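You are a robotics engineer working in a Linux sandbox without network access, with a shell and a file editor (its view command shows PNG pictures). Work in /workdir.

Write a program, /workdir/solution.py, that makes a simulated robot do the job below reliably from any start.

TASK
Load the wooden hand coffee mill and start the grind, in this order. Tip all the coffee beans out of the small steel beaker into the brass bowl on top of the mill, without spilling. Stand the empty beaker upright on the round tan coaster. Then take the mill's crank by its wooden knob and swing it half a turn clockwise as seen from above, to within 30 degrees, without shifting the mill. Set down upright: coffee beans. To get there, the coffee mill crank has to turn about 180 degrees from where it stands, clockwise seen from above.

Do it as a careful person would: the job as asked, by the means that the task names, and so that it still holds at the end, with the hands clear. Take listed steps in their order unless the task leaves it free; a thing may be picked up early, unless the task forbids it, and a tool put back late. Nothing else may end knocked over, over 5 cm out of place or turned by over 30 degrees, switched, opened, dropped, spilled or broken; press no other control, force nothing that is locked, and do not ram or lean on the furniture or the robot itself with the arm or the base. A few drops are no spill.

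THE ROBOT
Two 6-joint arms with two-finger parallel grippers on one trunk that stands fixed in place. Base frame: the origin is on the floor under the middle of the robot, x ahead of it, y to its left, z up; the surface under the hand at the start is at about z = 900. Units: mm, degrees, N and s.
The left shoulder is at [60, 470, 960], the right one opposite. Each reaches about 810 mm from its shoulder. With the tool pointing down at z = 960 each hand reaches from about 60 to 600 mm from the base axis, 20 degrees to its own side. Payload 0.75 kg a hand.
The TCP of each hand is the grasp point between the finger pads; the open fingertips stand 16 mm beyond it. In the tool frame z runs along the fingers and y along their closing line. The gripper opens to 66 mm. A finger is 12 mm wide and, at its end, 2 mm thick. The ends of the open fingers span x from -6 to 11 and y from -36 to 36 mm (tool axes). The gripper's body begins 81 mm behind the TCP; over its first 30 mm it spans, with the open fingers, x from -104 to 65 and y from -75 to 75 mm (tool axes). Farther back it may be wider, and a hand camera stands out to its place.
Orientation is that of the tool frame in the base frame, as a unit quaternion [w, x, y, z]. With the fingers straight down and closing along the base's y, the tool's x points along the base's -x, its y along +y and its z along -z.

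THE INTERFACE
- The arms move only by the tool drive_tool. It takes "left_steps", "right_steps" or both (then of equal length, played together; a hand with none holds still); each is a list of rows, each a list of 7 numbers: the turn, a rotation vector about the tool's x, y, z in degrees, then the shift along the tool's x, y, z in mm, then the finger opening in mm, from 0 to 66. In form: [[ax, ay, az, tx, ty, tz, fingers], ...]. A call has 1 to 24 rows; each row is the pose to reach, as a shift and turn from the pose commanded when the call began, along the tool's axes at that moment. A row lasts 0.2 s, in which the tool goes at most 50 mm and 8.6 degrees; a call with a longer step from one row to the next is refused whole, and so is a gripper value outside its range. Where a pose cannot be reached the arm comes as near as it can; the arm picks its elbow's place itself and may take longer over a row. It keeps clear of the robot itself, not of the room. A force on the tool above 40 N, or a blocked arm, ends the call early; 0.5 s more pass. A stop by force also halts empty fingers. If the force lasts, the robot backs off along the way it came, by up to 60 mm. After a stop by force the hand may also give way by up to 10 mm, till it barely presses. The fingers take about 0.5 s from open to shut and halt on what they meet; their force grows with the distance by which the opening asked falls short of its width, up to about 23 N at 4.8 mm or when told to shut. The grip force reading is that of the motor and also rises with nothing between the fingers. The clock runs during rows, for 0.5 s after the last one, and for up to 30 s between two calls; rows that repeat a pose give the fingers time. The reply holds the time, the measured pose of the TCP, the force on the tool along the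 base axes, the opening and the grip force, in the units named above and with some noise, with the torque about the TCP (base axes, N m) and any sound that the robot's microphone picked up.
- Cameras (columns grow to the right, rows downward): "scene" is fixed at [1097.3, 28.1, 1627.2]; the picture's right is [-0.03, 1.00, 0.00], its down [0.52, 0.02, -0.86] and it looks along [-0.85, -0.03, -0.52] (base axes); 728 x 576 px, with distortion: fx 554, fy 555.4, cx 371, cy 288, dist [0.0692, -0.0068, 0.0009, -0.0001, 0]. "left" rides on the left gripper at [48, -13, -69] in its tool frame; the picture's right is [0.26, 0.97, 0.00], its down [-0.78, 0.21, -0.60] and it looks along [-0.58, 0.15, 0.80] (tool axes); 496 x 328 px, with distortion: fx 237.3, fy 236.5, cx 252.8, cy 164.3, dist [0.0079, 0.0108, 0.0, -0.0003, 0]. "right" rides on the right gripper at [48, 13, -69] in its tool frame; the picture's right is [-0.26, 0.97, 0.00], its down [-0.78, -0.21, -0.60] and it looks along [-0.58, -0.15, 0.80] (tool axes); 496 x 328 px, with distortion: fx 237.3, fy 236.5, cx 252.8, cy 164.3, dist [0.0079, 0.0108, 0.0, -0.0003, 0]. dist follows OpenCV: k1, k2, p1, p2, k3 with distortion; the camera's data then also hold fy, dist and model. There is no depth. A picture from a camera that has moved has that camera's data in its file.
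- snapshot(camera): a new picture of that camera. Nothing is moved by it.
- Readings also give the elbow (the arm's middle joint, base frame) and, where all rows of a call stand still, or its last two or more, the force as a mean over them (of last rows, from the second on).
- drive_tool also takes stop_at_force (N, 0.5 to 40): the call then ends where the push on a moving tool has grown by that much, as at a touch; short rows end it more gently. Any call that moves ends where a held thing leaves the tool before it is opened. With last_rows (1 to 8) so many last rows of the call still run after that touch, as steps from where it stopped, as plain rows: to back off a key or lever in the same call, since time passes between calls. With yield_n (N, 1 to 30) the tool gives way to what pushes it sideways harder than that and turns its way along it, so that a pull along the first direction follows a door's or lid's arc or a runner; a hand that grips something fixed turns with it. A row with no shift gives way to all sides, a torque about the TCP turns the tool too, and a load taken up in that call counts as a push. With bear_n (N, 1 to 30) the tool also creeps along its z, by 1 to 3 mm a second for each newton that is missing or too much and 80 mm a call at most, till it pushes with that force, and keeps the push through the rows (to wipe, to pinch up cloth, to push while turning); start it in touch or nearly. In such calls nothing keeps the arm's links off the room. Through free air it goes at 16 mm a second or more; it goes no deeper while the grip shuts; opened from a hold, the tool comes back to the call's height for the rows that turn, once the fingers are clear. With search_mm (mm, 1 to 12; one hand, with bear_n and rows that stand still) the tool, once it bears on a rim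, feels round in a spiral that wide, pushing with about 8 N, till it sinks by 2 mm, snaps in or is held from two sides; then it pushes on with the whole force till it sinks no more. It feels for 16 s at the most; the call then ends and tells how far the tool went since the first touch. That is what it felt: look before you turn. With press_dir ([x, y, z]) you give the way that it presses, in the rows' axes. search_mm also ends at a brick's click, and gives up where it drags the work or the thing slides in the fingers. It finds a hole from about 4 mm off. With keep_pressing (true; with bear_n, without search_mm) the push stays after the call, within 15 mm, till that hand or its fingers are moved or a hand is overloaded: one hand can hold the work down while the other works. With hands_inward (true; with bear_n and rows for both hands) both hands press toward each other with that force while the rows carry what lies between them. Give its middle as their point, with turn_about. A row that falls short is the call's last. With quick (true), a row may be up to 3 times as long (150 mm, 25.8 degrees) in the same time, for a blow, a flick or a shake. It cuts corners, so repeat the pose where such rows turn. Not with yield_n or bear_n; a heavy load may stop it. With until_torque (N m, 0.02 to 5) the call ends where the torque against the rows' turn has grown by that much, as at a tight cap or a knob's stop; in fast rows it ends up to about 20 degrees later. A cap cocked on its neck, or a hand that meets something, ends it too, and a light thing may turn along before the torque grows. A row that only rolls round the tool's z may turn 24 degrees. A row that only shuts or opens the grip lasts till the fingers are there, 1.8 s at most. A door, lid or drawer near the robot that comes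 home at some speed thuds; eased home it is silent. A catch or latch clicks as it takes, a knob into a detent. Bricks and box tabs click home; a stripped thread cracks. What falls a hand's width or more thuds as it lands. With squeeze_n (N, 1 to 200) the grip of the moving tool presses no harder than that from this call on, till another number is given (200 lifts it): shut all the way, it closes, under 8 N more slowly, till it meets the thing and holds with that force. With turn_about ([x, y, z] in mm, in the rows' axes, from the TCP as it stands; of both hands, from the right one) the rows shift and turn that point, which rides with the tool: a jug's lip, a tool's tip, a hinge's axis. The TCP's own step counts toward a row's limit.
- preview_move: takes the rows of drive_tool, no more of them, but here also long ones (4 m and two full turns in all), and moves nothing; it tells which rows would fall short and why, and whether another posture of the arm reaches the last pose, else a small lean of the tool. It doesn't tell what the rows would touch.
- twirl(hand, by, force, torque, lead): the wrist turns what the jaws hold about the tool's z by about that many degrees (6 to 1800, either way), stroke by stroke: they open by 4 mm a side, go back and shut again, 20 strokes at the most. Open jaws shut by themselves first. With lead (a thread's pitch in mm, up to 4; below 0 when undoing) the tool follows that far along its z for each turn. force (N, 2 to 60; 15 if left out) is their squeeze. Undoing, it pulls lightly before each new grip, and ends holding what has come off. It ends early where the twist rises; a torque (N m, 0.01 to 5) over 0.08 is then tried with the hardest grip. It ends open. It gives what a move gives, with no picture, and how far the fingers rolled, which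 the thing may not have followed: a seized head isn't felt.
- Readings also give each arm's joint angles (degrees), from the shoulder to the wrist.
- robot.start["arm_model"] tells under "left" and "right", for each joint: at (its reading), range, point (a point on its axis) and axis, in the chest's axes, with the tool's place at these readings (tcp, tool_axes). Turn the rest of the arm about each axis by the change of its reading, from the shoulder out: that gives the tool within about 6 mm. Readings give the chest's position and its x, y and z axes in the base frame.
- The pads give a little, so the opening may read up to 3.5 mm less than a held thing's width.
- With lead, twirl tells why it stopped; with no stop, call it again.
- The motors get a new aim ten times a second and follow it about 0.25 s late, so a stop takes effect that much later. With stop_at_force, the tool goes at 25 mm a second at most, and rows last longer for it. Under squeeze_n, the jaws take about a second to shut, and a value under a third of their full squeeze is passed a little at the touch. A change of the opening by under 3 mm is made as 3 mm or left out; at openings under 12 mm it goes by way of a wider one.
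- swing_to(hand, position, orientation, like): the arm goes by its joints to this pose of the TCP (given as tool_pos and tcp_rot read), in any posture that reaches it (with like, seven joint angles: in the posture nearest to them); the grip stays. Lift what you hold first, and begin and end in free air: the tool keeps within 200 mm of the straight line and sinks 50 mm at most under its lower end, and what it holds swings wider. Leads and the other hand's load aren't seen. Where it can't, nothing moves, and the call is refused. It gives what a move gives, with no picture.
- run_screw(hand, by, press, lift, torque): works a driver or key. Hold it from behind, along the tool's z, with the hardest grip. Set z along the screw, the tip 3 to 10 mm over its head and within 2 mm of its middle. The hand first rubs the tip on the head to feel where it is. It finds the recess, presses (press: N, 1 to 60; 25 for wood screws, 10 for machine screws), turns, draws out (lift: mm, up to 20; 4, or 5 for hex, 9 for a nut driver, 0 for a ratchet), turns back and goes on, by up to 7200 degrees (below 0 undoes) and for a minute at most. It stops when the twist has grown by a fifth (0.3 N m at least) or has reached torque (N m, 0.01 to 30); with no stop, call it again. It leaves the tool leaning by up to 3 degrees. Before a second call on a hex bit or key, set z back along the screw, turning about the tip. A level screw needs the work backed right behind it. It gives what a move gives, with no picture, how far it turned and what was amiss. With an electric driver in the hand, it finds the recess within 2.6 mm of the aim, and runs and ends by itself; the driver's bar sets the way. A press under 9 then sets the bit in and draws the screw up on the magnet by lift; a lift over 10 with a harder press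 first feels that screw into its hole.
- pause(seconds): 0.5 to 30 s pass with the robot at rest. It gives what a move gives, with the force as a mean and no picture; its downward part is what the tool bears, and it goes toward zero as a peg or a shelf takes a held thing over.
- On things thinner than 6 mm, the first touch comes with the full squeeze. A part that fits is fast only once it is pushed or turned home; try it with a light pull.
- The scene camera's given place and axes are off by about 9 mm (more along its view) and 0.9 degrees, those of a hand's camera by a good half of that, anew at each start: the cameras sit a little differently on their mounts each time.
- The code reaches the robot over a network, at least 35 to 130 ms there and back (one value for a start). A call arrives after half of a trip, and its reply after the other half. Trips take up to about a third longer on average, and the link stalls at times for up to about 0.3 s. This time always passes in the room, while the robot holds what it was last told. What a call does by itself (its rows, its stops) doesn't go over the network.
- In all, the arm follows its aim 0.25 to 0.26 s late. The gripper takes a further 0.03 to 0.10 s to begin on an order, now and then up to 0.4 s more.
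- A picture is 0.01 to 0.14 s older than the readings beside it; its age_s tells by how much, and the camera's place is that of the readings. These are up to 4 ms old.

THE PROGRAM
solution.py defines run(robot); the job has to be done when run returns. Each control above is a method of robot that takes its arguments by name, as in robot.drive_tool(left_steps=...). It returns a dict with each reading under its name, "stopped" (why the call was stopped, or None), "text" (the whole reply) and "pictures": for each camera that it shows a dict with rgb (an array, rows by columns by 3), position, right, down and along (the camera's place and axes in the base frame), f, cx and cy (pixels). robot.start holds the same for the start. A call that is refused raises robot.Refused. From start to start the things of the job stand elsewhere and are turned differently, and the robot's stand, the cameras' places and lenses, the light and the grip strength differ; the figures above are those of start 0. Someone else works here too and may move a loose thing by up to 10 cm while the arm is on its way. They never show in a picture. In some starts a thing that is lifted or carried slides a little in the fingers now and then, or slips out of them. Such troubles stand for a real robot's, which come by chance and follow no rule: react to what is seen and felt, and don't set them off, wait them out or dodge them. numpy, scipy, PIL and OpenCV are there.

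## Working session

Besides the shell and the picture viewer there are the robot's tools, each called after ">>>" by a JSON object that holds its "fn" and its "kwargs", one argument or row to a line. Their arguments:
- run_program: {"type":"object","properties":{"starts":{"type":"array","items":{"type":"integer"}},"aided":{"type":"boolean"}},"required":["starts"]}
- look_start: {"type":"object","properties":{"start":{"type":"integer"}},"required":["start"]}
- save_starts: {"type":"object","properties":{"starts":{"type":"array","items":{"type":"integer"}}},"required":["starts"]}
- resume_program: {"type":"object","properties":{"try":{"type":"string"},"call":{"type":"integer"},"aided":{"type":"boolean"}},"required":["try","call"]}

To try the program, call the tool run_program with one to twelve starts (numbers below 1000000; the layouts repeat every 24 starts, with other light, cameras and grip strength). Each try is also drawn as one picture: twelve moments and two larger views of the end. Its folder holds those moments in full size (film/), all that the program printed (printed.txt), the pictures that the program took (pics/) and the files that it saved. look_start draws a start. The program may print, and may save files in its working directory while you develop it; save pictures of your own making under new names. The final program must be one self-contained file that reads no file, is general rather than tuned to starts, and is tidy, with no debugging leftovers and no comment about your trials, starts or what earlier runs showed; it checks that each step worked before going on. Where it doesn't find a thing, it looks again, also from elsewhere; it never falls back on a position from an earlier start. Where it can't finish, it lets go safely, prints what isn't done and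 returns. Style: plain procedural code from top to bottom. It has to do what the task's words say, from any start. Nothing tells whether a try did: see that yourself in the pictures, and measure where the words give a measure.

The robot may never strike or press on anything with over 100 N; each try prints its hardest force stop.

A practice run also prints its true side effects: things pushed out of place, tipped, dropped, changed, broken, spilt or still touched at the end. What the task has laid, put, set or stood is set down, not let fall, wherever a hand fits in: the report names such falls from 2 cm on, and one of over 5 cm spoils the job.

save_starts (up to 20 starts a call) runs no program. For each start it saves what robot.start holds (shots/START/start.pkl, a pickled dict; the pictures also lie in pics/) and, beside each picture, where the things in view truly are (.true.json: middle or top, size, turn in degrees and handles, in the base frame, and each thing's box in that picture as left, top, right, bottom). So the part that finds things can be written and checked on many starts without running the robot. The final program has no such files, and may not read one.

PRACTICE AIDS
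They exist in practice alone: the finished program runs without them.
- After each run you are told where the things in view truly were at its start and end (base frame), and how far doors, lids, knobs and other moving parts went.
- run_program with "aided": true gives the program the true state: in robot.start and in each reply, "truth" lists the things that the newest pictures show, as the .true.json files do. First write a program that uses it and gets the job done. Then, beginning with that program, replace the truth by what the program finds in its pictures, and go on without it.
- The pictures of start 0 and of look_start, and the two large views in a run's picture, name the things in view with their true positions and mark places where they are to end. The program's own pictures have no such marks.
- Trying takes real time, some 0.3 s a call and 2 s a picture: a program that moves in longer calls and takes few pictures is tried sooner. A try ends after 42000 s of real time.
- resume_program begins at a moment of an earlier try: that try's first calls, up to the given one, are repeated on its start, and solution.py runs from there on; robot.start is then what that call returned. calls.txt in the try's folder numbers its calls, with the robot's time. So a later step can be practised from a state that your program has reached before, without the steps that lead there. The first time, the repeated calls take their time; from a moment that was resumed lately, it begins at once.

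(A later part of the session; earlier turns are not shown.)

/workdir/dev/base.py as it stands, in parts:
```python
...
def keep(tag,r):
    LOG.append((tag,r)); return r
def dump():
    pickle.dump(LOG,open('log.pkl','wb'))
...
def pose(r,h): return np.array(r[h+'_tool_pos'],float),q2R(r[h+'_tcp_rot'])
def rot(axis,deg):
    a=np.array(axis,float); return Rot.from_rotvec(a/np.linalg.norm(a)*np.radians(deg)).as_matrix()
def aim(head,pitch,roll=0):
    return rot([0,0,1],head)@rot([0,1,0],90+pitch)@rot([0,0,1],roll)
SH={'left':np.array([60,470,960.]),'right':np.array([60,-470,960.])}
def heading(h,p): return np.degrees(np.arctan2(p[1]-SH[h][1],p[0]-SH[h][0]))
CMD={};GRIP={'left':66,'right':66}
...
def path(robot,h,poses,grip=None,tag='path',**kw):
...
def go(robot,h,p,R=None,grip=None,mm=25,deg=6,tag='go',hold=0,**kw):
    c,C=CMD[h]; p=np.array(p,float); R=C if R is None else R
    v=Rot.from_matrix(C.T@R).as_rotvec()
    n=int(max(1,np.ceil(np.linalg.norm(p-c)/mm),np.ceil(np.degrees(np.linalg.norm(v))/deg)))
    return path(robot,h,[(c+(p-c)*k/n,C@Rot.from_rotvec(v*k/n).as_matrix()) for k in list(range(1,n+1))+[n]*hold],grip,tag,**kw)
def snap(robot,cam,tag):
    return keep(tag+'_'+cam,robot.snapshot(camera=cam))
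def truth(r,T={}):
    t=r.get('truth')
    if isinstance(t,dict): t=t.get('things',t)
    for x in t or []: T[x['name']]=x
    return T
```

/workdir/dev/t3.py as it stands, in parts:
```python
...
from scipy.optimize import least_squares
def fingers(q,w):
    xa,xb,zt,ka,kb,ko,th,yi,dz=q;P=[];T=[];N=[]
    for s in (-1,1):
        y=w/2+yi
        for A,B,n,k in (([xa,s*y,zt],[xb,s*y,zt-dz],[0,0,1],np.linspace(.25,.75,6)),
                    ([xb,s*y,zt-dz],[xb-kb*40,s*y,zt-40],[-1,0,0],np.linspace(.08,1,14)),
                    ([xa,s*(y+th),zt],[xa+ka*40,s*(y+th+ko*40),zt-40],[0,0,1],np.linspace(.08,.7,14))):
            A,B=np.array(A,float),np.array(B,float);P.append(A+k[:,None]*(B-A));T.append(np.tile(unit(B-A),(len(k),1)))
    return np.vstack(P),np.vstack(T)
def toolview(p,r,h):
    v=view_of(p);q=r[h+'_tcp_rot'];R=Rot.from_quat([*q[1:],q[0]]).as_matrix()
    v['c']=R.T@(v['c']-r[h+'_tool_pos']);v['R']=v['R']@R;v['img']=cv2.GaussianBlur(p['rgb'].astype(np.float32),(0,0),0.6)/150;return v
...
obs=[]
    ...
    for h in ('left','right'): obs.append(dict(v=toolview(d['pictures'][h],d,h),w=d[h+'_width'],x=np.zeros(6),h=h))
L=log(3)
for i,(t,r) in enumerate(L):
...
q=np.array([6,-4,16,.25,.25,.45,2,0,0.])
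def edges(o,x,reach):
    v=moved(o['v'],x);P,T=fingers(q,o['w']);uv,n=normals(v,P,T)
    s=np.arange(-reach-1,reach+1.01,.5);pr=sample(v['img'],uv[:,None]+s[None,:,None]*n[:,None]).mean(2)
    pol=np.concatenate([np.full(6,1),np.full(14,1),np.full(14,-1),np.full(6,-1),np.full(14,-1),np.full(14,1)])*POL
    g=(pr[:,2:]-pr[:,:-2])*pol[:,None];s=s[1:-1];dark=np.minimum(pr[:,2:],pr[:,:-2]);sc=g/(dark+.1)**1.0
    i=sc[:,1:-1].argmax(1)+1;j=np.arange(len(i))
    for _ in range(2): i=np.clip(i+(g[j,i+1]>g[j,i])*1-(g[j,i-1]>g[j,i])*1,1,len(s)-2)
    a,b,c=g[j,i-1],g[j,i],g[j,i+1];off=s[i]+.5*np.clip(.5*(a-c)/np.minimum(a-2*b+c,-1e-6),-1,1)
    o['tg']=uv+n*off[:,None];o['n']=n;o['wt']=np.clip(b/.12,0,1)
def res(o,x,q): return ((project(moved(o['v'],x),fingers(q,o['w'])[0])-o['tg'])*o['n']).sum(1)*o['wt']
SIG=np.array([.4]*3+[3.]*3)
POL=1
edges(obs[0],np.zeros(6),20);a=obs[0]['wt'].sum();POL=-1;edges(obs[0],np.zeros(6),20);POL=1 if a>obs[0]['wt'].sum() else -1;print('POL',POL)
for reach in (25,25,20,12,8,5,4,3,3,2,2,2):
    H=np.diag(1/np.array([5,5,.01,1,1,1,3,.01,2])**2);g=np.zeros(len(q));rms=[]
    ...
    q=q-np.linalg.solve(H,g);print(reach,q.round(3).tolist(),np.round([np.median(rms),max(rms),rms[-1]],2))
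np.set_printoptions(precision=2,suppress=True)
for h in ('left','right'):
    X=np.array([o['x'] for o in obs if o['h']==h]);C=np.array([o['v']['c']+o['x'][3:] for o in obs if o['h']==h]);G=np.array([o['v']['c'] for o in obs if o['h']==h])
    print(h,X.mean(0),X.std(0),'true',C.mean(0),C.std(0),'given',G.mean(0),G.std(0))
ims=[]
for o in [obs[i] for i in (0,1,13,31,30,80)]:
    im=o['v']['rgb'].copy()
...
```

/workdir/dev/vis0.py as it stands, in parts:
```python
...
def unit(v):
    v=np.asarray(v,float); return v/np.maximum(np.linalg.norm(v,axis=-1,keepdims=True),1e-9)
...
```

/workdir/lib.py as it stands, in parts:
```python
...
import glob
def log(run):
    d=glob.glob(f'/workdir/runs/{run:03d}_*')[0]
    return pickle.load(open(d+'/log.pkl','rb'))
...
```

View /tmp/a.png

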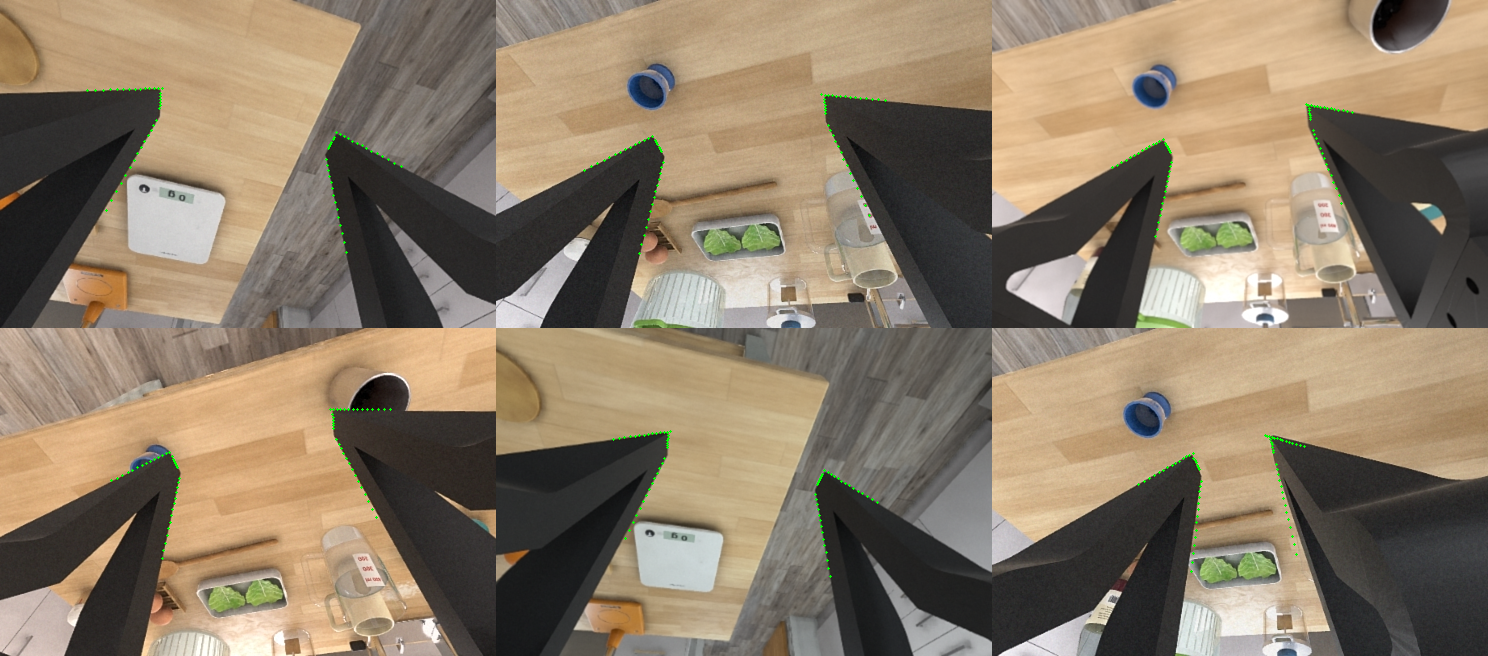

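```bash
cd /workdir; cat > dev/kin.py <<'EOF'
UP=np.array([59.55,0,300.]);FORE=300.;HAND=199.7
QLO=np.array([-175,-104,2,-175,-105,-175.]);QHI=np.array([175,70,178,175,126,175.])
def rx(d): return rot([1,0,0],d)
def ry(d): return rot([0,1,0],d)
def rz(d): return rot([0,0,1],d)
def joints(r,h):
    q=np.array(r[h+'_joint angles'],float)[[0,1,3,4,5,6]]
    return q*([-1,1,1,-1,1,-1] if h=='left' else 1)
def fk(h,q):
    A=rz(q[0])@ry(q[1]);e=SH[h]+A@UP;B=A@ry(q[2]-90);w=e+B[:,0]*FORE
    R=B@rx(q[3])@ry(q[4])@rx(q[5])@ry(90)
    return w+R[:,2]*HAND,R,e,w
def ik(h,p,R,like=None):
    w=p-R[:,2]*HAND-SH[h];d=np.linalg.norm(w);L=np.linalg.norm(UP)
    if d>L+FORE-12 or d<150: return None
    q1=np.degrees(np.arctan2(w[1],w[0]));el=np.degrees(np.arcsin(w[2]/d))
    a=np.degrees(np.arccos((L*L+d*d-FORE**2)/(2*L*d)));b=np.degrees(np.arccos((FORE**2+d*d-L*L)/(2*FORE*d)))
    q2=np.degrees(np.arctan2(UP[2],UP[0]))-(el+a);q3=90-(el-b)-q2
    W=(rz(q1)@ry(q2+q3-90)).T@R@ry(-90)
    out=[]
    for s in (1,-1):
        q5=s*np.degrees(np.arccos(np.clip(W[0,0],-1,1)));q4=np.degrees(np.arctan2(s*W[1,0],-s*W[2,0]))
        V=(rx(q4)@ry(q5)).T@W;q=np.array([q1,q2,q3,q4,q5,np.degrees(np.arctan2(V[2,1],V[1,1]))])
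        if (q>QLO+4).all() and (q<QHI-4).all(): out.append(q)
    if not out: return None
    return min(out,key=lambda q:abs(q[3]) if like is None else abs(q-like).sum())
HULL=np.array([[x,y,z] for x in (-6,11) for y in (-36,36) for z in (16,)]+[[x,y,-90] for x in (-20,35) for y in (-75,75)]+[[-104,0,-96],[-104,0,-130],[65,0,-75]],float)
def jpath(h,q0,q1,mm=35,deg=7):
    for n in range(1,200):
        F=[fk(h,q0+(q1-q0)*k/n)[:2] for k in range(n+1)]
        if all(np.linalg.norm(a[0]-b[0])<mm and np.degrees(Rot.from_matrix(a[1].T@b[1]).magnitude())<deg for a,b in zip(F,F[1:])): return F[1:]
EOF
cat > dev/e2.py <<'EOF'
def safe(p,R,mill):
    H=HULL@R.T+p
    return all(z>1165 or (z>1020 and x<330 and np.hypot(x-mill[0],y-mill[1])>170) for x,y,z in H) and (abs(H[:,1])<600).all() and (H[:,0]>120).all()
def run(robot):
    s=robot.start; keep('start',s)
    T=truth(s)
    for h in SH: CMD[h]=pose(s,h)
    mill=np.array(T['coffee mill']['centre']); rng=np.random.default_rng(int(mill[0]))
    try:
        for h in ('right','left'):
            for g in (45,25,66):
                go(robot,h,CMD[h][0],grip=g,tag='g',hold=3); snap(robot,h,'g%d'%g)
            p,R=pose(s,h);P=s['pictures'][h];cam=R.T@(P['position']-p);A=np.array([P['right'],P['down'],P['along']])@R
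            ray=A.T@np.array([0,-0.2,1]);ray/=np.linalg.norm(ray)
            q=q0=joints(s,h);n=0;tries=0
            while n<14 and tries<40000:
                tries+=1
                R=aim(heading(h,mill)+rng.uniform(-50,50),rng.uniform(0,100),rng.uniform(-170,170))
                if not 0.25<-(R@ray)[2]: continue
                p=mill-R@ray*rng.uniform(230,400)-R@cam
                q1=ik(h,p,R)
                if q1 is None or abs(q1[4])<15 or abs(q1[3])>80 or q1[4]*q[4]<0 or not safe(p,R,mill): continue
                F=jpath(h,q,q1)
                if not all(safe(a,b,mill) for a,b in F) or len(F)>40: continue
                r=path(robot,h,F+[F[-1]],tag='pose');snap(robot,h,'mill');q=q1;n+=1
                if np.linalg.norm(pose(r,h)[0]-p)>12 or r['stopped']: print(r['text']);break
            r=path(robot,h,jpath(h,q,q0),tag='home')
    finally:
        dump()
EOF
cat dev/base.py dev/kin.py dev/e2.py > solution.py; python3 -c "
exec(open('solution.py').read())
from lib import *
for t,r in log(3):
    for h in SH:
        if h+'_tool_pos' in r and t in('start','look5','mill3'):
            q=joints(r,h);p,R,e,w=fk(h,q);print(t,h,p-pose(r,h)[0],np.degrees(Rot.from_matrix(R.T@pose(r,h)[1]).as_rotvec()),q,ik(h,*pose(r,h)))
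"
```

```text
start left [-0.1  0.1  0.2] [-0.   0.1 -0.1] [  0.1 -19.3  90.8  -0.  108.9   0.2] [  0.1 -19.2  90.8   0.  108.9   0.1]
start right [-0.  -0.1 -0.4] [-0.  -0.2  0. ] [  0.  -19.2  90.8   0.1 108.9   0.1] [ -0.  -19.3  90.8   0.1 108.8   0.2]
look5 left [-0.3  0.1  0.1] [-0.  -0.  -0.1] [  0.1 -19.3  90.8  -0.  109.    0.2] [  0.1 -19.3  90.8   0.  108.9   0.1]
look5 right [ 0.3 -0.   0.5] [-0.1  0.1 -0.1] [ 47.9 -22.4 152.8  -0.8 -15.8   0.1] [ 47.9 -22.4 152.8  -1.1 -15.8   0.3]
mill3 left [0.3 0.1 0.3] [-0.  -0.1 -0.1] [-58.6  -0.1  77.9  19.6  51.3 126.2] [-58.6  -0.1  77.9  19.4  51.4 126.2]
mill3 right [-0.2 -0.   0.2] [-0.1 -0.  -0. ] [ 48.  -22.3 153.2  -0.3 -16.   -0.2] [ 47.8 -22.2 153.2  -1.2 -16.1   0.6]
mill3 left [ 0.4  0.1 -0.2] [-0.  -0.1 -0. ] [-52.9  -2.   80.3   1.2  45.2 169.3] [-52.9  -2.   80.2   1.2  45.3 169.3]
mill3 right [-0.1 -0.   0.3] [-0.1 -0.  -0. ] [ 48.  -22.3 153.2  -0.3 -16.   -0.2] [ 47.9 -22.2 153.2  -1.2 -16.1   0.6]
```

>>> {"fn": "run_program", "kwargs": {
  "starts": [1,2,4,5],
  "aided": true
}}

```text
start 1: the program ran to its end; ended at 80 s after 23 calls; force stops 0; side effects: none; picture: runs/004_start1/film.png
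truly, at the start (base frame, mm): coffee bean cup middle [522.0, -192.0, 943.0], turned 81.0 degrees; coffee mill middle [480.0, -33.0, 992.0], turned 119.0 degrees; coaster middle [332.0, 288.0, 903.0], turned 89.0 degrees; coffee mill crank middle [490.0, 21.0, 1113.0], turned to 40.0 degrees (shut 0.0, open 360.0); egg cup middle [358.0, -550.0, 924.0], turned 90.0 degrees; water jug middle [581.0, -442.0, 975.0], turned -100.0 degrees; kitchen scale tare button middle [569.0, 295.0, 919.0], slid to -0.0 (shut 0.0, open 2.0); wooden spoon middle [560.0, -690.0, 908.0], turned -87.0 degrees; kitchen scale middle [655.0, 350.0, 909.0], turned -90.0 degrees
truly, at the end (base frame, mm): coffee bean cup middle [522.0, -192.0, 943.0], turned 81.0 degrees; coffee mill middle [480.0, -33.0, 992.0], turned 119.0 degrees; coaster middle [332.0, 288.0, 903.0], turned 89.0 degrees; coffee mill crank middle [490.0, 21.0, 1113.0], turned to 40.0 degrees (shut 0.0, open 360.0); egg cup middle [358.0, -550.0, 924.0], turned 90.0 degrees; water jug middle [581.0, -442.0, 975.0], turned -100.0 degrees; kitchen scale tare button middle [569.0, 295.0, 919.0], slid to -0.0 (shut 0.0, open 2.0); wooden spoon middle [560.0, -690.0, 908.0], turned -87.0 degrees; kitchen scale middle [655.0, 350.0, 909.0], turned -90.0 degrees
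truly, parts that move: coffee mill crank turns from 0 (shut) to 360 (open) degrees: 40 at the start, 40 to 40 on the way, 40 at the end; kitchen scale tare button slides from 0 (shut) to 2 (open) mm: -0 at the start, -0 to -0 on the way, -0 at the end
[0. 0. 0.] F [0.7, 1.0, 0.3] w 65.5 0.1 J [0.1, -19.3, 0.0, 90.7, -0.1, 108.9, 0.1] None []
pose t 28.1 pos [ 296.5 -223.3 1139.3] err [ 3.2  0.  -5.8] rerr [-0.9  0.5 -0. ] F [11.6, 2.9, 5.2] w 65.5 0.0 J [24.1, -31.0, 0.0, 123.8, 55.6, 51.4, 19.4] None []
pose t 31.5 pos [ 358.   -92.8 1265.4] err [-2.8 -1.2 -0.2] rerr [-0.6 -0.2  0.2] F [-9.8, -13.0, -18.1] w 65.5 0.1 J [51.5, 6.3, 0.0, 51.4, 0.5, 79.7, 133.0] None []
pose t 37.2 pos [ 305.4 -136.6 1165.4] err [  1.2   7.1 -10. ] rerr [-1.2  0.3 -0. ] F [5.3, 13.0, 5.0] w 65.5 0.2 J [67.9, -2.6, 0.0, 80.4, -31.1, 82.3, -3.9] None []
pose t 38.5 pos [ 299.2 -146.9 1159.7] err [ 0.8  5.2 -8.8] rerr [-1.2  0.4 -0.2] F [6.0, 12.1, 4.9] w 65.5 0.1 J [69.9, -4.3, 0.0, 84.4, -35.0, 82.7, -20.9] None []
pose t 39.8 pos [ 349.4 -170.1 1157.4] err [ -0.2   0.9 -12.2] rerr [-1.8  0.7 -0.1] F [-2.0, -1.8, -6.3] w 65.5 0.0 J [54.3, -4.4, 0.0, 81.8, -18.0, 77.3, -40.3] None []
time_s: 39.8
left_tool_pos: [300.4, 469.8, 1157.9]
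left_tcp_rot: [-0.004, -0.001, 1.0, -0.001]
left_ft_force: [1.2, 0.2, 0.8]
left_ft_torque: [0.04, -0.04, 0.01]
left_width: 66.0
left_finger_force: 0.0
left_joint angles: [0.0, -19.2, 0.0, 90.8, 0.1, 108.9, 0.1]
left_elbow: [17.1, 470.0, 1263.0]
right_tool_pos: [349.4, -170.1, 1157.4]
right_tcp_rot: [-0.233, 0.708, -0.654, 0.128]
right_ft_force: [-2.0, -1.8, -6.3]
right_ft_torque: [-0.35, 0.18, -0.15]
right_width: 65.5
right_finger_force: 0.0
right_joint angles: [54.3, -4.4, 0.0, 81.8, -18.0, 77.3, -40.3]
right_elbow: [81.0, -439.8, 1264.0]
right joints allow a turn about the tool's z of: [210.0, -130.0]
chest position: [-0.0, -0.1, 960.0]
chest axes: [[1.0, 0.0, 0.0], [0.0, 1.0, 0.0], [0.0, 0.0, 1.0]]
home t 43.5 pos [ 305.1 -469.  1156.5] err [ 4.8  1.3 -2.3] rerr [-0.   0.3  0.6] F [12.4, 0.3, 8.7] w 65.5 0.0 J [0.3, -18.3, 0.0, 90.3, -0.1, 108.7, -0.2] None []
g t 45.0 pos [ 300.4  469.8 1158. ] err [-0.1  0.  -0.1] rerr [-0.1  0.1  0. ] F [-1.0, -0.4, -0.1] w 45.0 0.1 J [0.0, -19.2, 0.0, 90.8, 0.1, 108.9, 0.1] None []
g t 46.6 pos [ 300.4  469.8 1158. ] err [-0.1  0.  -0.1] rerr [-0.1  0.1  0. ] F [-1.1, 0.6, -1.0] w 25.1 0.1 J [0.0, -19.2, 0.0, 90.8, 0.1, 108.9, 0.1] None []
g t 48.7 pos [ 300.5  469.8 1158.1] err [0. 0. 0.] rerr [-0.1  0.1  0. ] F [-1.2, -0.5, -0.7] w 65.5 0.0 J [0.0, -19.2, 0.0, 90.8, 0.1, 108.9, 0.1] None []
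home t 79.5 pos [ 300.8  469.8 1158.2] err [ 0.3 -0.2  0.3] rerr [-0.1 -0.2  0.1] F [-0.8, 0.6, -1.4] w 65.5 0.0 J [0.0, -19.2, 0.0, 90.7, 0.1, 108.9, 0.1] None []

start 2: the program ran to its end; ended at 102 s after 45 calls; force stops 0; side effects: none; picture: runs/004_start2/film.png
truly, at the start (base frame, mm): coffee bean cup middle [400.0, -291.0, 943.0], turned 157.0 degrees; coffee mill middle [466.0, -110.0, 992.0], turned 63.0 degrees; coaster middle [418.0, 123.0, 903.0], turned 155.0 degrees; coffee mill crank middle [516.0, -89.0, 1113.0], turned to 40.0 degrees (shut 0.0, open 360.0); egg cup middle [330.0, -596.0, 924.0], turned 90.0 degrees; water jug middle [581.0, -392.0, 975.0], turned -100.0 degrees; wooden spoon middle [560.0, -640.0, 908.0], turned -87.0 degrees; kitchen scale middle [655.0, 400.0, 909.0], turned -90.0 degrees
truly, at the end (base frame, mm): coffee bean cup middle [400.0, -291.0, 943.0], turned 157.0 degrees; coffee mill middle [466.0, -110.0, 992.0], turned 63.0 degrees; coaster middle [418.0, 123.0, 903.0], turned 155.0 degrees; coffee mill crank middle [516.0, -89.0, 1113.0], turned to 40.0 degrees (shut 0.0, open 360.0); egg cup middle [330.0, -596.0, 924.0], turned 90.0 degrees; water jug middle [581.0, -392.0, 975.0], turned -100.0 degrees; wooden spoon middle [560.0, -640.0, 908.0], turned -87.0 degrees; kitchen scale middle [655.0, 400.0, 909.0], turned -90.0 degrees
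truly, parts that move: coffee mill crank turns from 0 (shut) to 360 (open) degrees: 40 at the start, 40 to 40 on the way, 40 at the end
35.3, -0.9, 119.6, -43.0] None []
pose t 33.8 pos [ 371.8 -186.  1247.5] err [ 4.5  5.2 -8.8] rerr [-1.4  0.5  0.3] F [11.8, 9.2, 14.9] w 65.8 0.0 J [35.9, -6.5, 0.0, 70.4, 14.1, 76.6, 111.2] None []
pose t 35.0 pos [ 368.9 -184.4 1249.9] err [ 4.2  5.4 -8.8] rerr [-1.5  0.8  0.6] F [10.6, 8.6, 11.9] w 65.8 0.0 J [35.8, -8.3, 0.0, 73.2, 15.6, 73.3, 123.9] None []
pose t 40.4 pos [ 353.8 -276.2 1220.5] err [-1.6  1.6  0.5] rerr [ 0.1 -0.4 -0.2] F [-9.0, -2.7, -11.1] w 65.8 0.0 J [27.8, -5.0, 0.0, 66.0, 10.2, 102.7, -36.3] None []
pose t 42.9 pos [ 430.6 -317.  1201.9] err [-2.5  0.6  2.4] rerr [-0.2 -0.2  0.1] F [-2.8, 0.0, 2.1] w 65.8 0.1 J [13.5, 0.0, 0.0, 66.1, 18.2, 94.5, -98.8] None []
pose t 48.3 pos [ 427.1 -188.9 1233. ] err [-1.2 -1.7 -0.2] rerr [-0.6  0.1  0.3] F [-12.9, -11.6, -16.8] w 65.8 0.1 J [35.5, 9.5, 0.0, 48.4, 4.5, 92.0, 85.5] None []
pose t 50.9 pos [ 410.1 -135.9 1246.4] err [-0.5 -0.6 -1.2] rerr [-0.6 -0.1  0.3] F [-7.2, -7.7, -6.8] w 65.8 0.1 J [43.9, 13.0, 0.0, 41.9, -0.7, 90.6, 154.7] None []
pose t 56.4 pos [ 297.4 -229.6 1178.7] err [ 1.4  3.3 -4.8] rerr [-1.1  0.4 -0.4] F [6.1, 9.5, 10.2] w 65.8 0.0 J [59.6, -21.8, 0.0, 97.5, -25.4, 75.0, 19.5] None []
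pose t 58.5 pos [ 271.6 -266.7 1143.3] err [ 0.7  2.  -2.9] rerr [-1.  -0.  -0.5] F [4.6, 8.8, 9.2] w 65.8 0.0 J [64.4, -32.6, 0.0, 114.1, -33.1, 70.4, -19.7] None []
pose t 60.2 pos [ 293.1 -227.7 1068.4] err [ 0.7 -2.6  3.5] rerr [-0.1 -0.4 -0.5] F [-0.7, -0.1, 8.0] w 65.8 0.0 J [73.6, -24.1, 0.0, 132.3, -67.2, 57.4, 11.2] None []
pose t 61.5 pos [ 262.4 -228.9 1110.2] err [-0.4 -2.4 -1.4] rerr [-0.3 -0.3 -0.1] F [0.2, -10.4, -6.8] w 65.8 0.0 J [81.0, -23.8, 0.0, 121.2, -57.4, 74.7, -5.7] None []
home t 65.9 pos [ 298.8 -469.8 1158.8] err [-1.5  0.5 -0. ] rerr [-0.1 -0.6  0.5] F [-9.3, 0.8, -11.2] w 65.8 0.0 J [0.2, -20.0, 0.0, 91.3, -0.2, 108.4, -0.7] None []
g t 67.5 pos [ 299.9  469.9 1158.6] err [-0.2  0.   0. ] rerr [0. 0. 0.] F [0.8, 0.1, 2.2] w 45.0 0.1 J [0.1, -19.3, 0.0, 90.7, -0.1, 109.0, 0.1] None []
g t 69.2 pos [ 300.1  469.9 1158.5] err [ 0.   0.  -0.1] rerr [0. 0. 0.] F [0.7, 0.2, 3.6] w 25.0 0.1 J [0.1, -19.3, 0.0, 90.7, -0.1, 108.9, 0.1] None []
g t 71.2 pos [ 300.1  469.9 1158.3] err [ 0.   0.  -0.3] rerr [0. 0. 0.] F [4.5, 0.2, 5.8] w 65.9 0.0 J [0.1, -19.3, 0.0, 90.8, -0.1, 108.9, 0.1] None []
home t 102.0 pos [ 299.6  469.6 1157.7] err [-0.6 -0.3 -0.6] rerr [ 0.  -0.1 -0. ] F [-6.3, -0.9, -10.5] w 65.9 0.1 J [0.2, -19.4, 0.0, 91.0, -0.2, 108.8, 0.1] None []

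start 4: the program ran to its end; ended at 77 s after 35 calls; force stops 0; side effects: none; picture: runs/004_start4/film.png
truly, at the start (base frame, mm): coffee bean cup middle [327.0, -223.0, 943.0], turned 170.0 degrees; coffee mill middle [411.0, -54.0, 992.0], turned 68.0 degrees; coaster middle [374.0, 183.0, 903.0], turned -138.0 degrees; coffee mill crank middle [459.0, -28.0, 1113.0], turned to 40.0 degrees (shut 0.0, open 360.0); egg cup middle [330.0, -551.0, 924.0], turned 90.0 degrees; water jug middle [581.0, -392.0, 975.0], turned -100.0 degrees; kitchen scale tare button middle [569.0, 345.0, 919.0], slid to -0.0 (shut 0.0, open 2.0); wooden spoon middle [560.0, -640.0, 908.0], turned -87.0 degrees; kitchen scale middle [655.0, 400.0, 909.0], turned -90.0 degrees
truly, at the end (base frame, mm): coffee bean cup middle [327.0, -223.0, 943.0], turned 170.0 degrees; coffee mill middle [411.0, -54.0, 992.0], turned 68.0 degrees; coaster middle [374.0, 183.0, 903.0], turned -138.0 degrees; coffee mill crank middle [459.0, -28.0, 1113.0], turned to 40.0 degrees (shut 0.0, open 360.0); egg cup middle [330.0, -551.0, 924.0], turned 90.0 degrees; water jug middle [581.0, -392.0, 975.0], turned -100.0 degrees; kitchen scale tare button middle [569.0, 345.0, 919.0], slid to -0.0 (shut 0.0, open 2.0); wooden spoon middle [560.0, -640.0, 908.0], turned -87.0 degrees; kitchen scale middle [655.0, 400.0, 909.0], turned -90.0 degrees
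truly, parts that move: coffee mill crank turns from 0 (shut) to 360 (open) degrees: 40 at the start, 40 to 40 on the way, 40 at the end; kitchen scale tare button slides from 0 (shut) to 2 (open) mm: -0 at the start, -0 to -0 on the way, -0 at the end
-0.3 -0.3 -0. ] F [-6.6, -10.7, -13.9] w 65.7 0.1 J [53.5, -4.1, 0.0, 66.2, -0.7, 75.3, 148.3] None []
pose t 24.1 pos [ 258.9  -75.1 1226.9] err [-0.2  0.9 -1.3] rerr [-0.4 -0.2 -0.4] F [-6.2, -14.3, -14.6] w 65.7 0.1 J [65.9, 14.1, 0.0, 39.8, -6.1, 105.9, 76.3] None []
pose t 26.5 pos [ 311.3 -221.2 1214.6] err [ 3.7  1.5 -5.7] rerr [-1.   0.8 -0.2] F [11.7, 5.3, 9.7] w 65.7 0.2 J [21.4, -16.9, 0.0, 91.9, 45.0, 81.4, 50.5] None []
pose t 31.7 pos [ 286.5 -160.4 1231.6] err [-0.7  0.5 -0.2] rerr [-0.4 -0.4 -0.2] F [-6.1, -15.4, -17.8] w 65.7 0.0 J [63.5, 7.5, 0.0, 48.4, -20.6, 113.0, -35.1] None []
pose t 37.1 pos [ 388.4 -208.5 1240.7] err [  7.    3.2 -11.2] rerr [-1.2  0.8  0.3] F [16.0, 5.3, 12.1] w 65.7 0.0 J [18.2, 3.3, 0.0, 64.2, 47.2, 93.8, 83.1] None []
pose t 38.0 pos [ 393.1 -213.8 1246.9] err [  6.8   2.8 -10.7] rerr [-1.3  1.3  0.2] F [12.0, 3.8, 5.7] w 65.7 0.0 J [16.3, 3.2, 0.0, 64.6, 50.0, 93.3, 88.6] None []
time_s: 38.0
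left_tool_pos: [300.5, 469.9, 1157.9]
left_tcp_rot: [-0.003, -0.002, 1.0, -0.001]
left_ft_force: [0.1, -0.1, 1.3]
left_ft_torque: [-0.01, 0.04, 0.04]
left_width: 66.0
left_finger_force: 0.0
left_joint angles: [0.0, -19.3, 0.0, 90.8, 0.1, 108.8, 0.1]
left_elbow: [17.1, 469.9, 1263.0]
right_tool_pos: [393.1, -213.8, 1246.9]
right_tcp_rot: [-0.236, 0.452, 0.777, 0.369]
right_ft_force: [12.0, 3.8, 5.7]
right_ft_torque: [-0.35, 0.16, 0.32]
right_width: 65.7
right_finger_force: 0.0
right_joint angles: [16.3, 3.2, 0.0, 64.6, 50.0, 93.3, 88.6]
right_elbow: [133.1, -449.0, 1255.9]
right joints allow a turn about the tool's z of: [80.0, -260.0]
chest position: [-0.0, -0.1, 959.8]
chest axes: [[1.0, 0.0, 0.0], [0.0, 1.0, 0.0], [0.0, 0.0, 1.0]]
home t 41.5 pos [ 303.7 -469.6 1156.6] err [ 3.4  1.1 -2.2] rerr [ 0.4  0.2 -0.1] F [12.2, 0.8, 6.7] w 65.7 0.1 J [-0.1, -18.7, 0.0, 90.6, 0.3, 108.6, 0.0] None []
g t 43.0 pos [ 300.5  469.8 1157.9] err [ 0.   0.2 -0.1] rerr [-0.1 -0.   0.1] F [0.4, 1.5, 1.5] w 45.0 0.1 J [0.0, -19.3, 0.0, 90.8, 0.1, 108.8, 0.1] None []
g t 44.6 pos [ 300.5  469.8 1157.8] err [ 0.   0.2 -0.2] rerr [-0.1 -0.   0. ] F [-0.1, 1.5, 1.4] w 25.0 0.0 J [0.0, -19.3, 0.0, 90.8, 0.1, 108.8, 0.1] None []
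g t 46.2 pos [ 300.5  469.7 1157.8] err [ 0.   0.1 -0.2] rerr [-0.1 -0.   0. ] F [1.4, 1.2, 0.5] w 66.0 0.0 J [0.0, -19.3, 0.0, 90.9, 0.1, 108.8, 0.1] None []
home t 77.0 pos [ 300.5  469.2 1157.8] err [-0.3 -0.4 -0.1] rerr [-0.1 -0.1  0. ] F [0.7, 0.2, 0.9] w 66.0 0.0 J [0.1, -19.3, 0.0, 90.9, 0.1, 108.8, 0.2] None []

start 5: the program ran to its end; ended at 61 s after 32 calls; force stops 0; side effects: none; picture: runs/004_start5/film.png
truly, at the start (base frame, mm): coffee bean cup middle [479.0, -284.0, 943.0], turned -25.0 degrees; coffee mill middle [413.0, -29.0, 992.0], turned 64.0 degrees; coaster middle [358.0, 194.0, 903.0], turned -167.0 degrees; coffee mill crank middle [463.0, -7.0, 1113.0], turned to 40.0 degrees (shut 0.0, open 360.0); egg cup middle [380.0, -622.0, 924.0], turned 90.0 degrees; water jug middle [631.0, -442.0, 975.0], turned -100.0 degrees; kitchen scale tare button middle [619.0, 295.0, 919.0], slid to -0.0 (shut 0.0, open 2.0)
truly, at the end (base frame, mm): coffee bean cup middle [479.0, -284.0, 943.0], turned -25.0 degrees; coffee mill middle [413.0, -29.0, 992.0], turned 64.0 degrees; coaster middle [358.0, 194.0, 903.0], turned -167.0 degrees; coffee mill crank middle [463.0, -7.0, 1113.0], turned to 40.0 degrees (shut 0.0, open 360.0); egg cup middle [380.0, -622.0, 924.0], turned 90.0 degrees; water jug middle [631.0, -442.0, 975.0], turned -100.0 degrees; kitchen scale tare button middle [619.0, 295.0, 919.0], slid to -0.0 (shut 0.0, open 2.0)
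truly, parts that move: coffee mill crank turns from 0 (shut) to 360 (open) degrees: 40 at the start, 40 to 40 on the way, 40 at the end; kitchen scale tare button slides from 0 (shut) to 2 (open) mm: -0 at the start, -0 to -0 on the way, -0 at the end
right_joint angles: [63.3, -9.7, 0.0, 90.6, -19.3, 52.0, 171.0]
right_elbow: [64.0, -462.9, 1266.0]
right joints allow a turn about the tool's z of: [0.0, -340.0]
chest position: [0.0, -0.1, 960.0]
chest axes: [[1.0, 0.0, 0.0], [0.0, 1.0, 0.0], [0.0, 0.0, 1.0]]
home t 30.7 pos [ 304.2 -467.7 1156.1] err [ 3.5  2.  -2.3] rerr [-0.1  0.2 -0.3] F [10.4, 1.2, 6.6] w 65.9 0.1 J [0.5, -18.5, 0.0, 90.5, 0.1, 108.6, 0.9] None []
g t 32.3 pos [ 300.8  469.7 1158.2] err [ 0.1  0.  -0.1] rerr [-0.   0.1 -0.1] F [0.0, -1.3, 0.4] w 45.0 0.1 J [0.1, -19.2, 0.0, 90.8, -0.1, 108.9, 0.1] None []
g t 33.9 pos [ 300.8  469.7 1158.2] err [ 0.1  0.  -0.1] rerr [-0.   0.1  0. ] F [0.8, -1.5, 0.8] w 25.0 0.0 J [0.1, -19.2, 0.0, 90.8, -0.1, 108.9, 0.1] None []
g t 35.6 pos [ 300.7  469.8 1158.1] err [ 0.   0.1 -0.2] rerr [-0.   0.1  0. ] F [2.0, -0.7, 2.9] w 65.8 0.1 J [0.1, -19.2, 0.0, 90.8, -0.1, 108.9, 0.1] None []
pose t 47.0 pos [ 251.   167.9 1161.6] err [ 1.8 -2.9 -5.4] rerr [ 1.1  0.2 -0.2] F [10.8, -5.1, 6.5] w 65.8 0.1 J [42.5, -32.2, 0.0, 122.0, 47.7, 39.5, 52.2] None []
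pose t 52.3 pos [ 315.5  119.6 1192.3] err [-0.8  0.2 -2.1] rerr [ 0.3 -0.3  0.2] F [-7.5, 13.4, -15.8] w 65.8 0.0 J [56.3, 7.0, 0.0, 57.5, -5.2, 95.9, -28.2] None []
pose t 54.5 pos [ 345.2  152.2 1213.1] err [-0.9 -1.4 -1.6] rerr [ 0.6 -0.4 -0.3] F [-15.0, 10.7, -17.9] w 65.8 0.1 J [37.6, 12.2, 0.0, 47.3, 24.0, 106.6, -4.9] None []
pose t 57.4 pos [ 289.    99.6 1232.6] err [  3.8  -4.8 -11.3] rerr [ 1.5  0.6 -0.1] F [11.3, -9.9, 11.5] w 65.8 0.0 J [49.1, -0.2, 0.0, 64.5, 20.4, 83.4, 67.7] None []
time_s: 57.4
left_tool_pos: [289.0, 99.6, 1232.6]
left_tcp_rot: [-0.005, -0.124, 0.938, -0.325]
left_ft_force: [11.3, -9.9, 11.5]
left_ft_torque: [0.32, 0.3, -0.17]
left_width: 65.8
left_finger_force: 0.0
left_joint angles: [49.1, -0.2, 0.0, 64.5, 20.4, 83.4, 67.7]
left_elbow: [98.2, 426.1, 1260.0]
right_tool_pos: [301.7, -468.8, 1156.2]
right_tcp_rot: [-0.006, 0.004, 1.0, 0.002]
right_ft_force: [5.1, 0.9, 1.5]
right_ft_torque: [-0.03, -0.08, -0.03]
right_width: 65.9
right_finger_force: 0.0
right_joint angles: [0.1, -18.9, 0.0, 90.9, 0.2, 108.8, 0.6]
right_elbow: [19.1, -470.0, 1263.2]
left joints allow a turn about the tool's z of: [240.0, -100.0]
chest position: [0.0, -0.1, 960.0]
chest axes: [[1.0, 0.0, 0.0], [0.0, 1.0, 0.0], [0.0, 0.0, 1.0]]
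home t 60.7 pos [ 305.5  465.4 1157.4] err [ 5.  -4.5 -0.5] rerr [-0.3  0.3 -0.3] F [10.3, -0.6, 7.2] w 65.8 0.1 J [0.9, -18.1, 0.0, 90.0, 0.2, 109.0, 0.7] None []
```

```bash
cd /workdir; python3 - <<'EOF'
s=open('lib.py').read()
s=s.replace("def log(run):\n    d=glob.glob(f'/workdir/runs/{run:03d}_*')[0]","def log(run,start=None):\n    d=glob.glob(f'/workdir/runs/{run:03d}_'+('*' if start is None else f'start{start}'))[0]")
open('lib.py','w').write(s)
s=open('dev/t3.py').read()
a=s.index('def fingers');b=s.index('def toolview')
s=s[:a]+'''def fingers(q,w):
    xa,xb,zt,ka,kb,ko,th,yi,dz,ky,yb=q;P=[];T=[];N=[]
    for s in (-1,1):
        y=w/2+yi
        for A,B,n,k in (([xa,s*y,zt],[xb,s*(y+yb),zt-dz],[0,0,1],np.linspace(.25,.75,6)),
                    ([xb,s*(y+yb),zt-dz],[xb-kb*40,s*(y+yb+ky*40),zt-40],[-1,0,0],np.linspace(.08,1,14)),
                    ([xa,s*(y+th),zt],[xa+ka*40,s*(y+th+ko*40),zt-40],[0,0,1],np.linspace(.08,.7,14))):
            A,B=np.array(A,float),np.array(B,float);P.append(A+k[:,None]*(B-A));T.append(np.tile(unit(B-A),(len(k),1)))
    return np.vstack(P),np.vstack(T)
'''+s[b:]
a=s.index('L=log(3)');b=s.index('def edges')
s=s[:a]+'''for st in (1,2,4,5):
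  L=log(4,st)
  for i,(t,r) in enumerate(L):
    if t[:3] in('g45','g25','g66'):
        h=t[4:];obs.append(dict(v=toolview(r['pictures'][h],L[i-1][1],h),w=L[i-1][1][h+'_width'],share=2*st+(h=='right'),x=np.zeros(6),h=h))
q=np.array([10,0,16,.22,.2,.38,0,0,0.,0,0])
'''+s[b:]
a=s.index('for reach in (25');b=s.index('np.set_print')
s=s[:a]+'''for reach in (25,25,20,12,8,5,4,3,3,2,2,2,2,2,2,2):
    H=np.diag(1/np.array([5,5,.001,1,1,1,3,1,2,1,1])**2);g=np.zeros(len(q));rms=[]
    for k,o in enumerate(obs[:80]):
        G=[o]+[u for u in obs[80:] if u['share']==k and reach<20];x=o['x']
        for u in G: edges(u,x,reach)
        rs=lambda x,q:np.concatenate([res(u,x,q) for u in G]);sg=max(.4,reach/6)
        for it in range(3):
            r=rs(x,q);w=1/(1+(r/sg)**2)/sg**2/4*(5 if len(G)>1 else 1);J=np.stack([(rs(x+e*1e-3,q)-r)/1e-3 for e in np.eye(6)],1)
            A=np.linalg.inv(J.T@(J*w[:,None])+np.diag(SIG**-2));x=x-A@(J.T@(w*r)+x/SIG**2)
        for u in G: u['x']=x
        r=rs(x,q);Jq=np.stack([(rs(x,q+e*1e-3)-r)/1e-3 for e in np.eye(len(q))],1);B=Jq.T@(J*w[:,None])
        H+=Jq.T@(Jq*w[:,None])-B@A@B.T;g+=Jq.T@(w*r)-B@A@(J.T@(w*r)+x/SIG**2);rms.append(np.median(abs(r)))
    q=q-np.linalg.solve(H,g)
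    if reach<3: print(reach,q.round(3).tolist(),np.round([np.median(rms),max(rms),rms[2],rms[3]],2))
'''+s[b:].replace("for o in obs if","for o in obs[:80] if").replace("(0,1,13,31,30,80)","(0,1,13,81,84,80)")
s=s.replace("[.4]*3+[3.]*3","[.5]*3+[4.]*3")
open('dev/t3.py','w').write(s)
EOF
python3 dev/t3.py
```

```text
POL 1
2 [8.747, -0.965, 16.0, 0.201, 0.363, 0.434, 2.056, -0.015, 0.152, 0.101, -0.077] [0.08 0.2  0.2  0.11]
2 [8.744, -0.963, 16.0, 0.201, 0.363, 0.433, 2.064, -0.014, 0.148, 0.101, -0.08] [0.08 0.18 0.18 0.11]
2 [8.743, -0.966, 16.0, 0.201, 0.363, 0.433, 2.061, -0.013, 0.151, 0.101, -0.077] [0.08 0.18 0.18 0.11]
2 [8.736, -0.967, 16.0, 0.202, 0.363, 0.432, 2.073, -0.013, 0.162, 0.101, -0.08] [0.08 0.18 0.18 0.11]
2 [8.746, -0.957, 16.0, 0.201, 0.363, 0.433, 2.054, -0.012, 0.16, 0.101, -0.081] [0.08 0.19 0.19 0.1 ]
2 [8.744, -0.967, 16.0, 0.201, 0.363, 0.433, 2.064, -0.016, 0.146, 0.101, -0.075] [0.08 0.18 0.18 0.11]
2 [8.744, -0.961, 16.0, 0.201, 0.363, 0.433, 2.069, -0.014, 0.144, 0.101, -0.08] [0.08 0.19 0.19 0.1 ]
left [ 0.03 -0.05  0.13  0.    0.46  1.35] [0.25 0.25 0.32 4.18 3.28 4.82] true [ 47.78 -12.24 -67.67] [4.2  3.27 4.79] given [ 47.78 -12.71 -69.02] [0.4  0.31 0.16]
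right [-0.09  0.03 -0.1  -0.   -0.38  0.45] [0.28 0.24 0.29 4.41 3.39 5.58] true [ 47.9   12.05 -68.79] [4.34 3.03 5.53] given [ 47.91  12.43 -69.24] [1.03 0.88 0.24]
```

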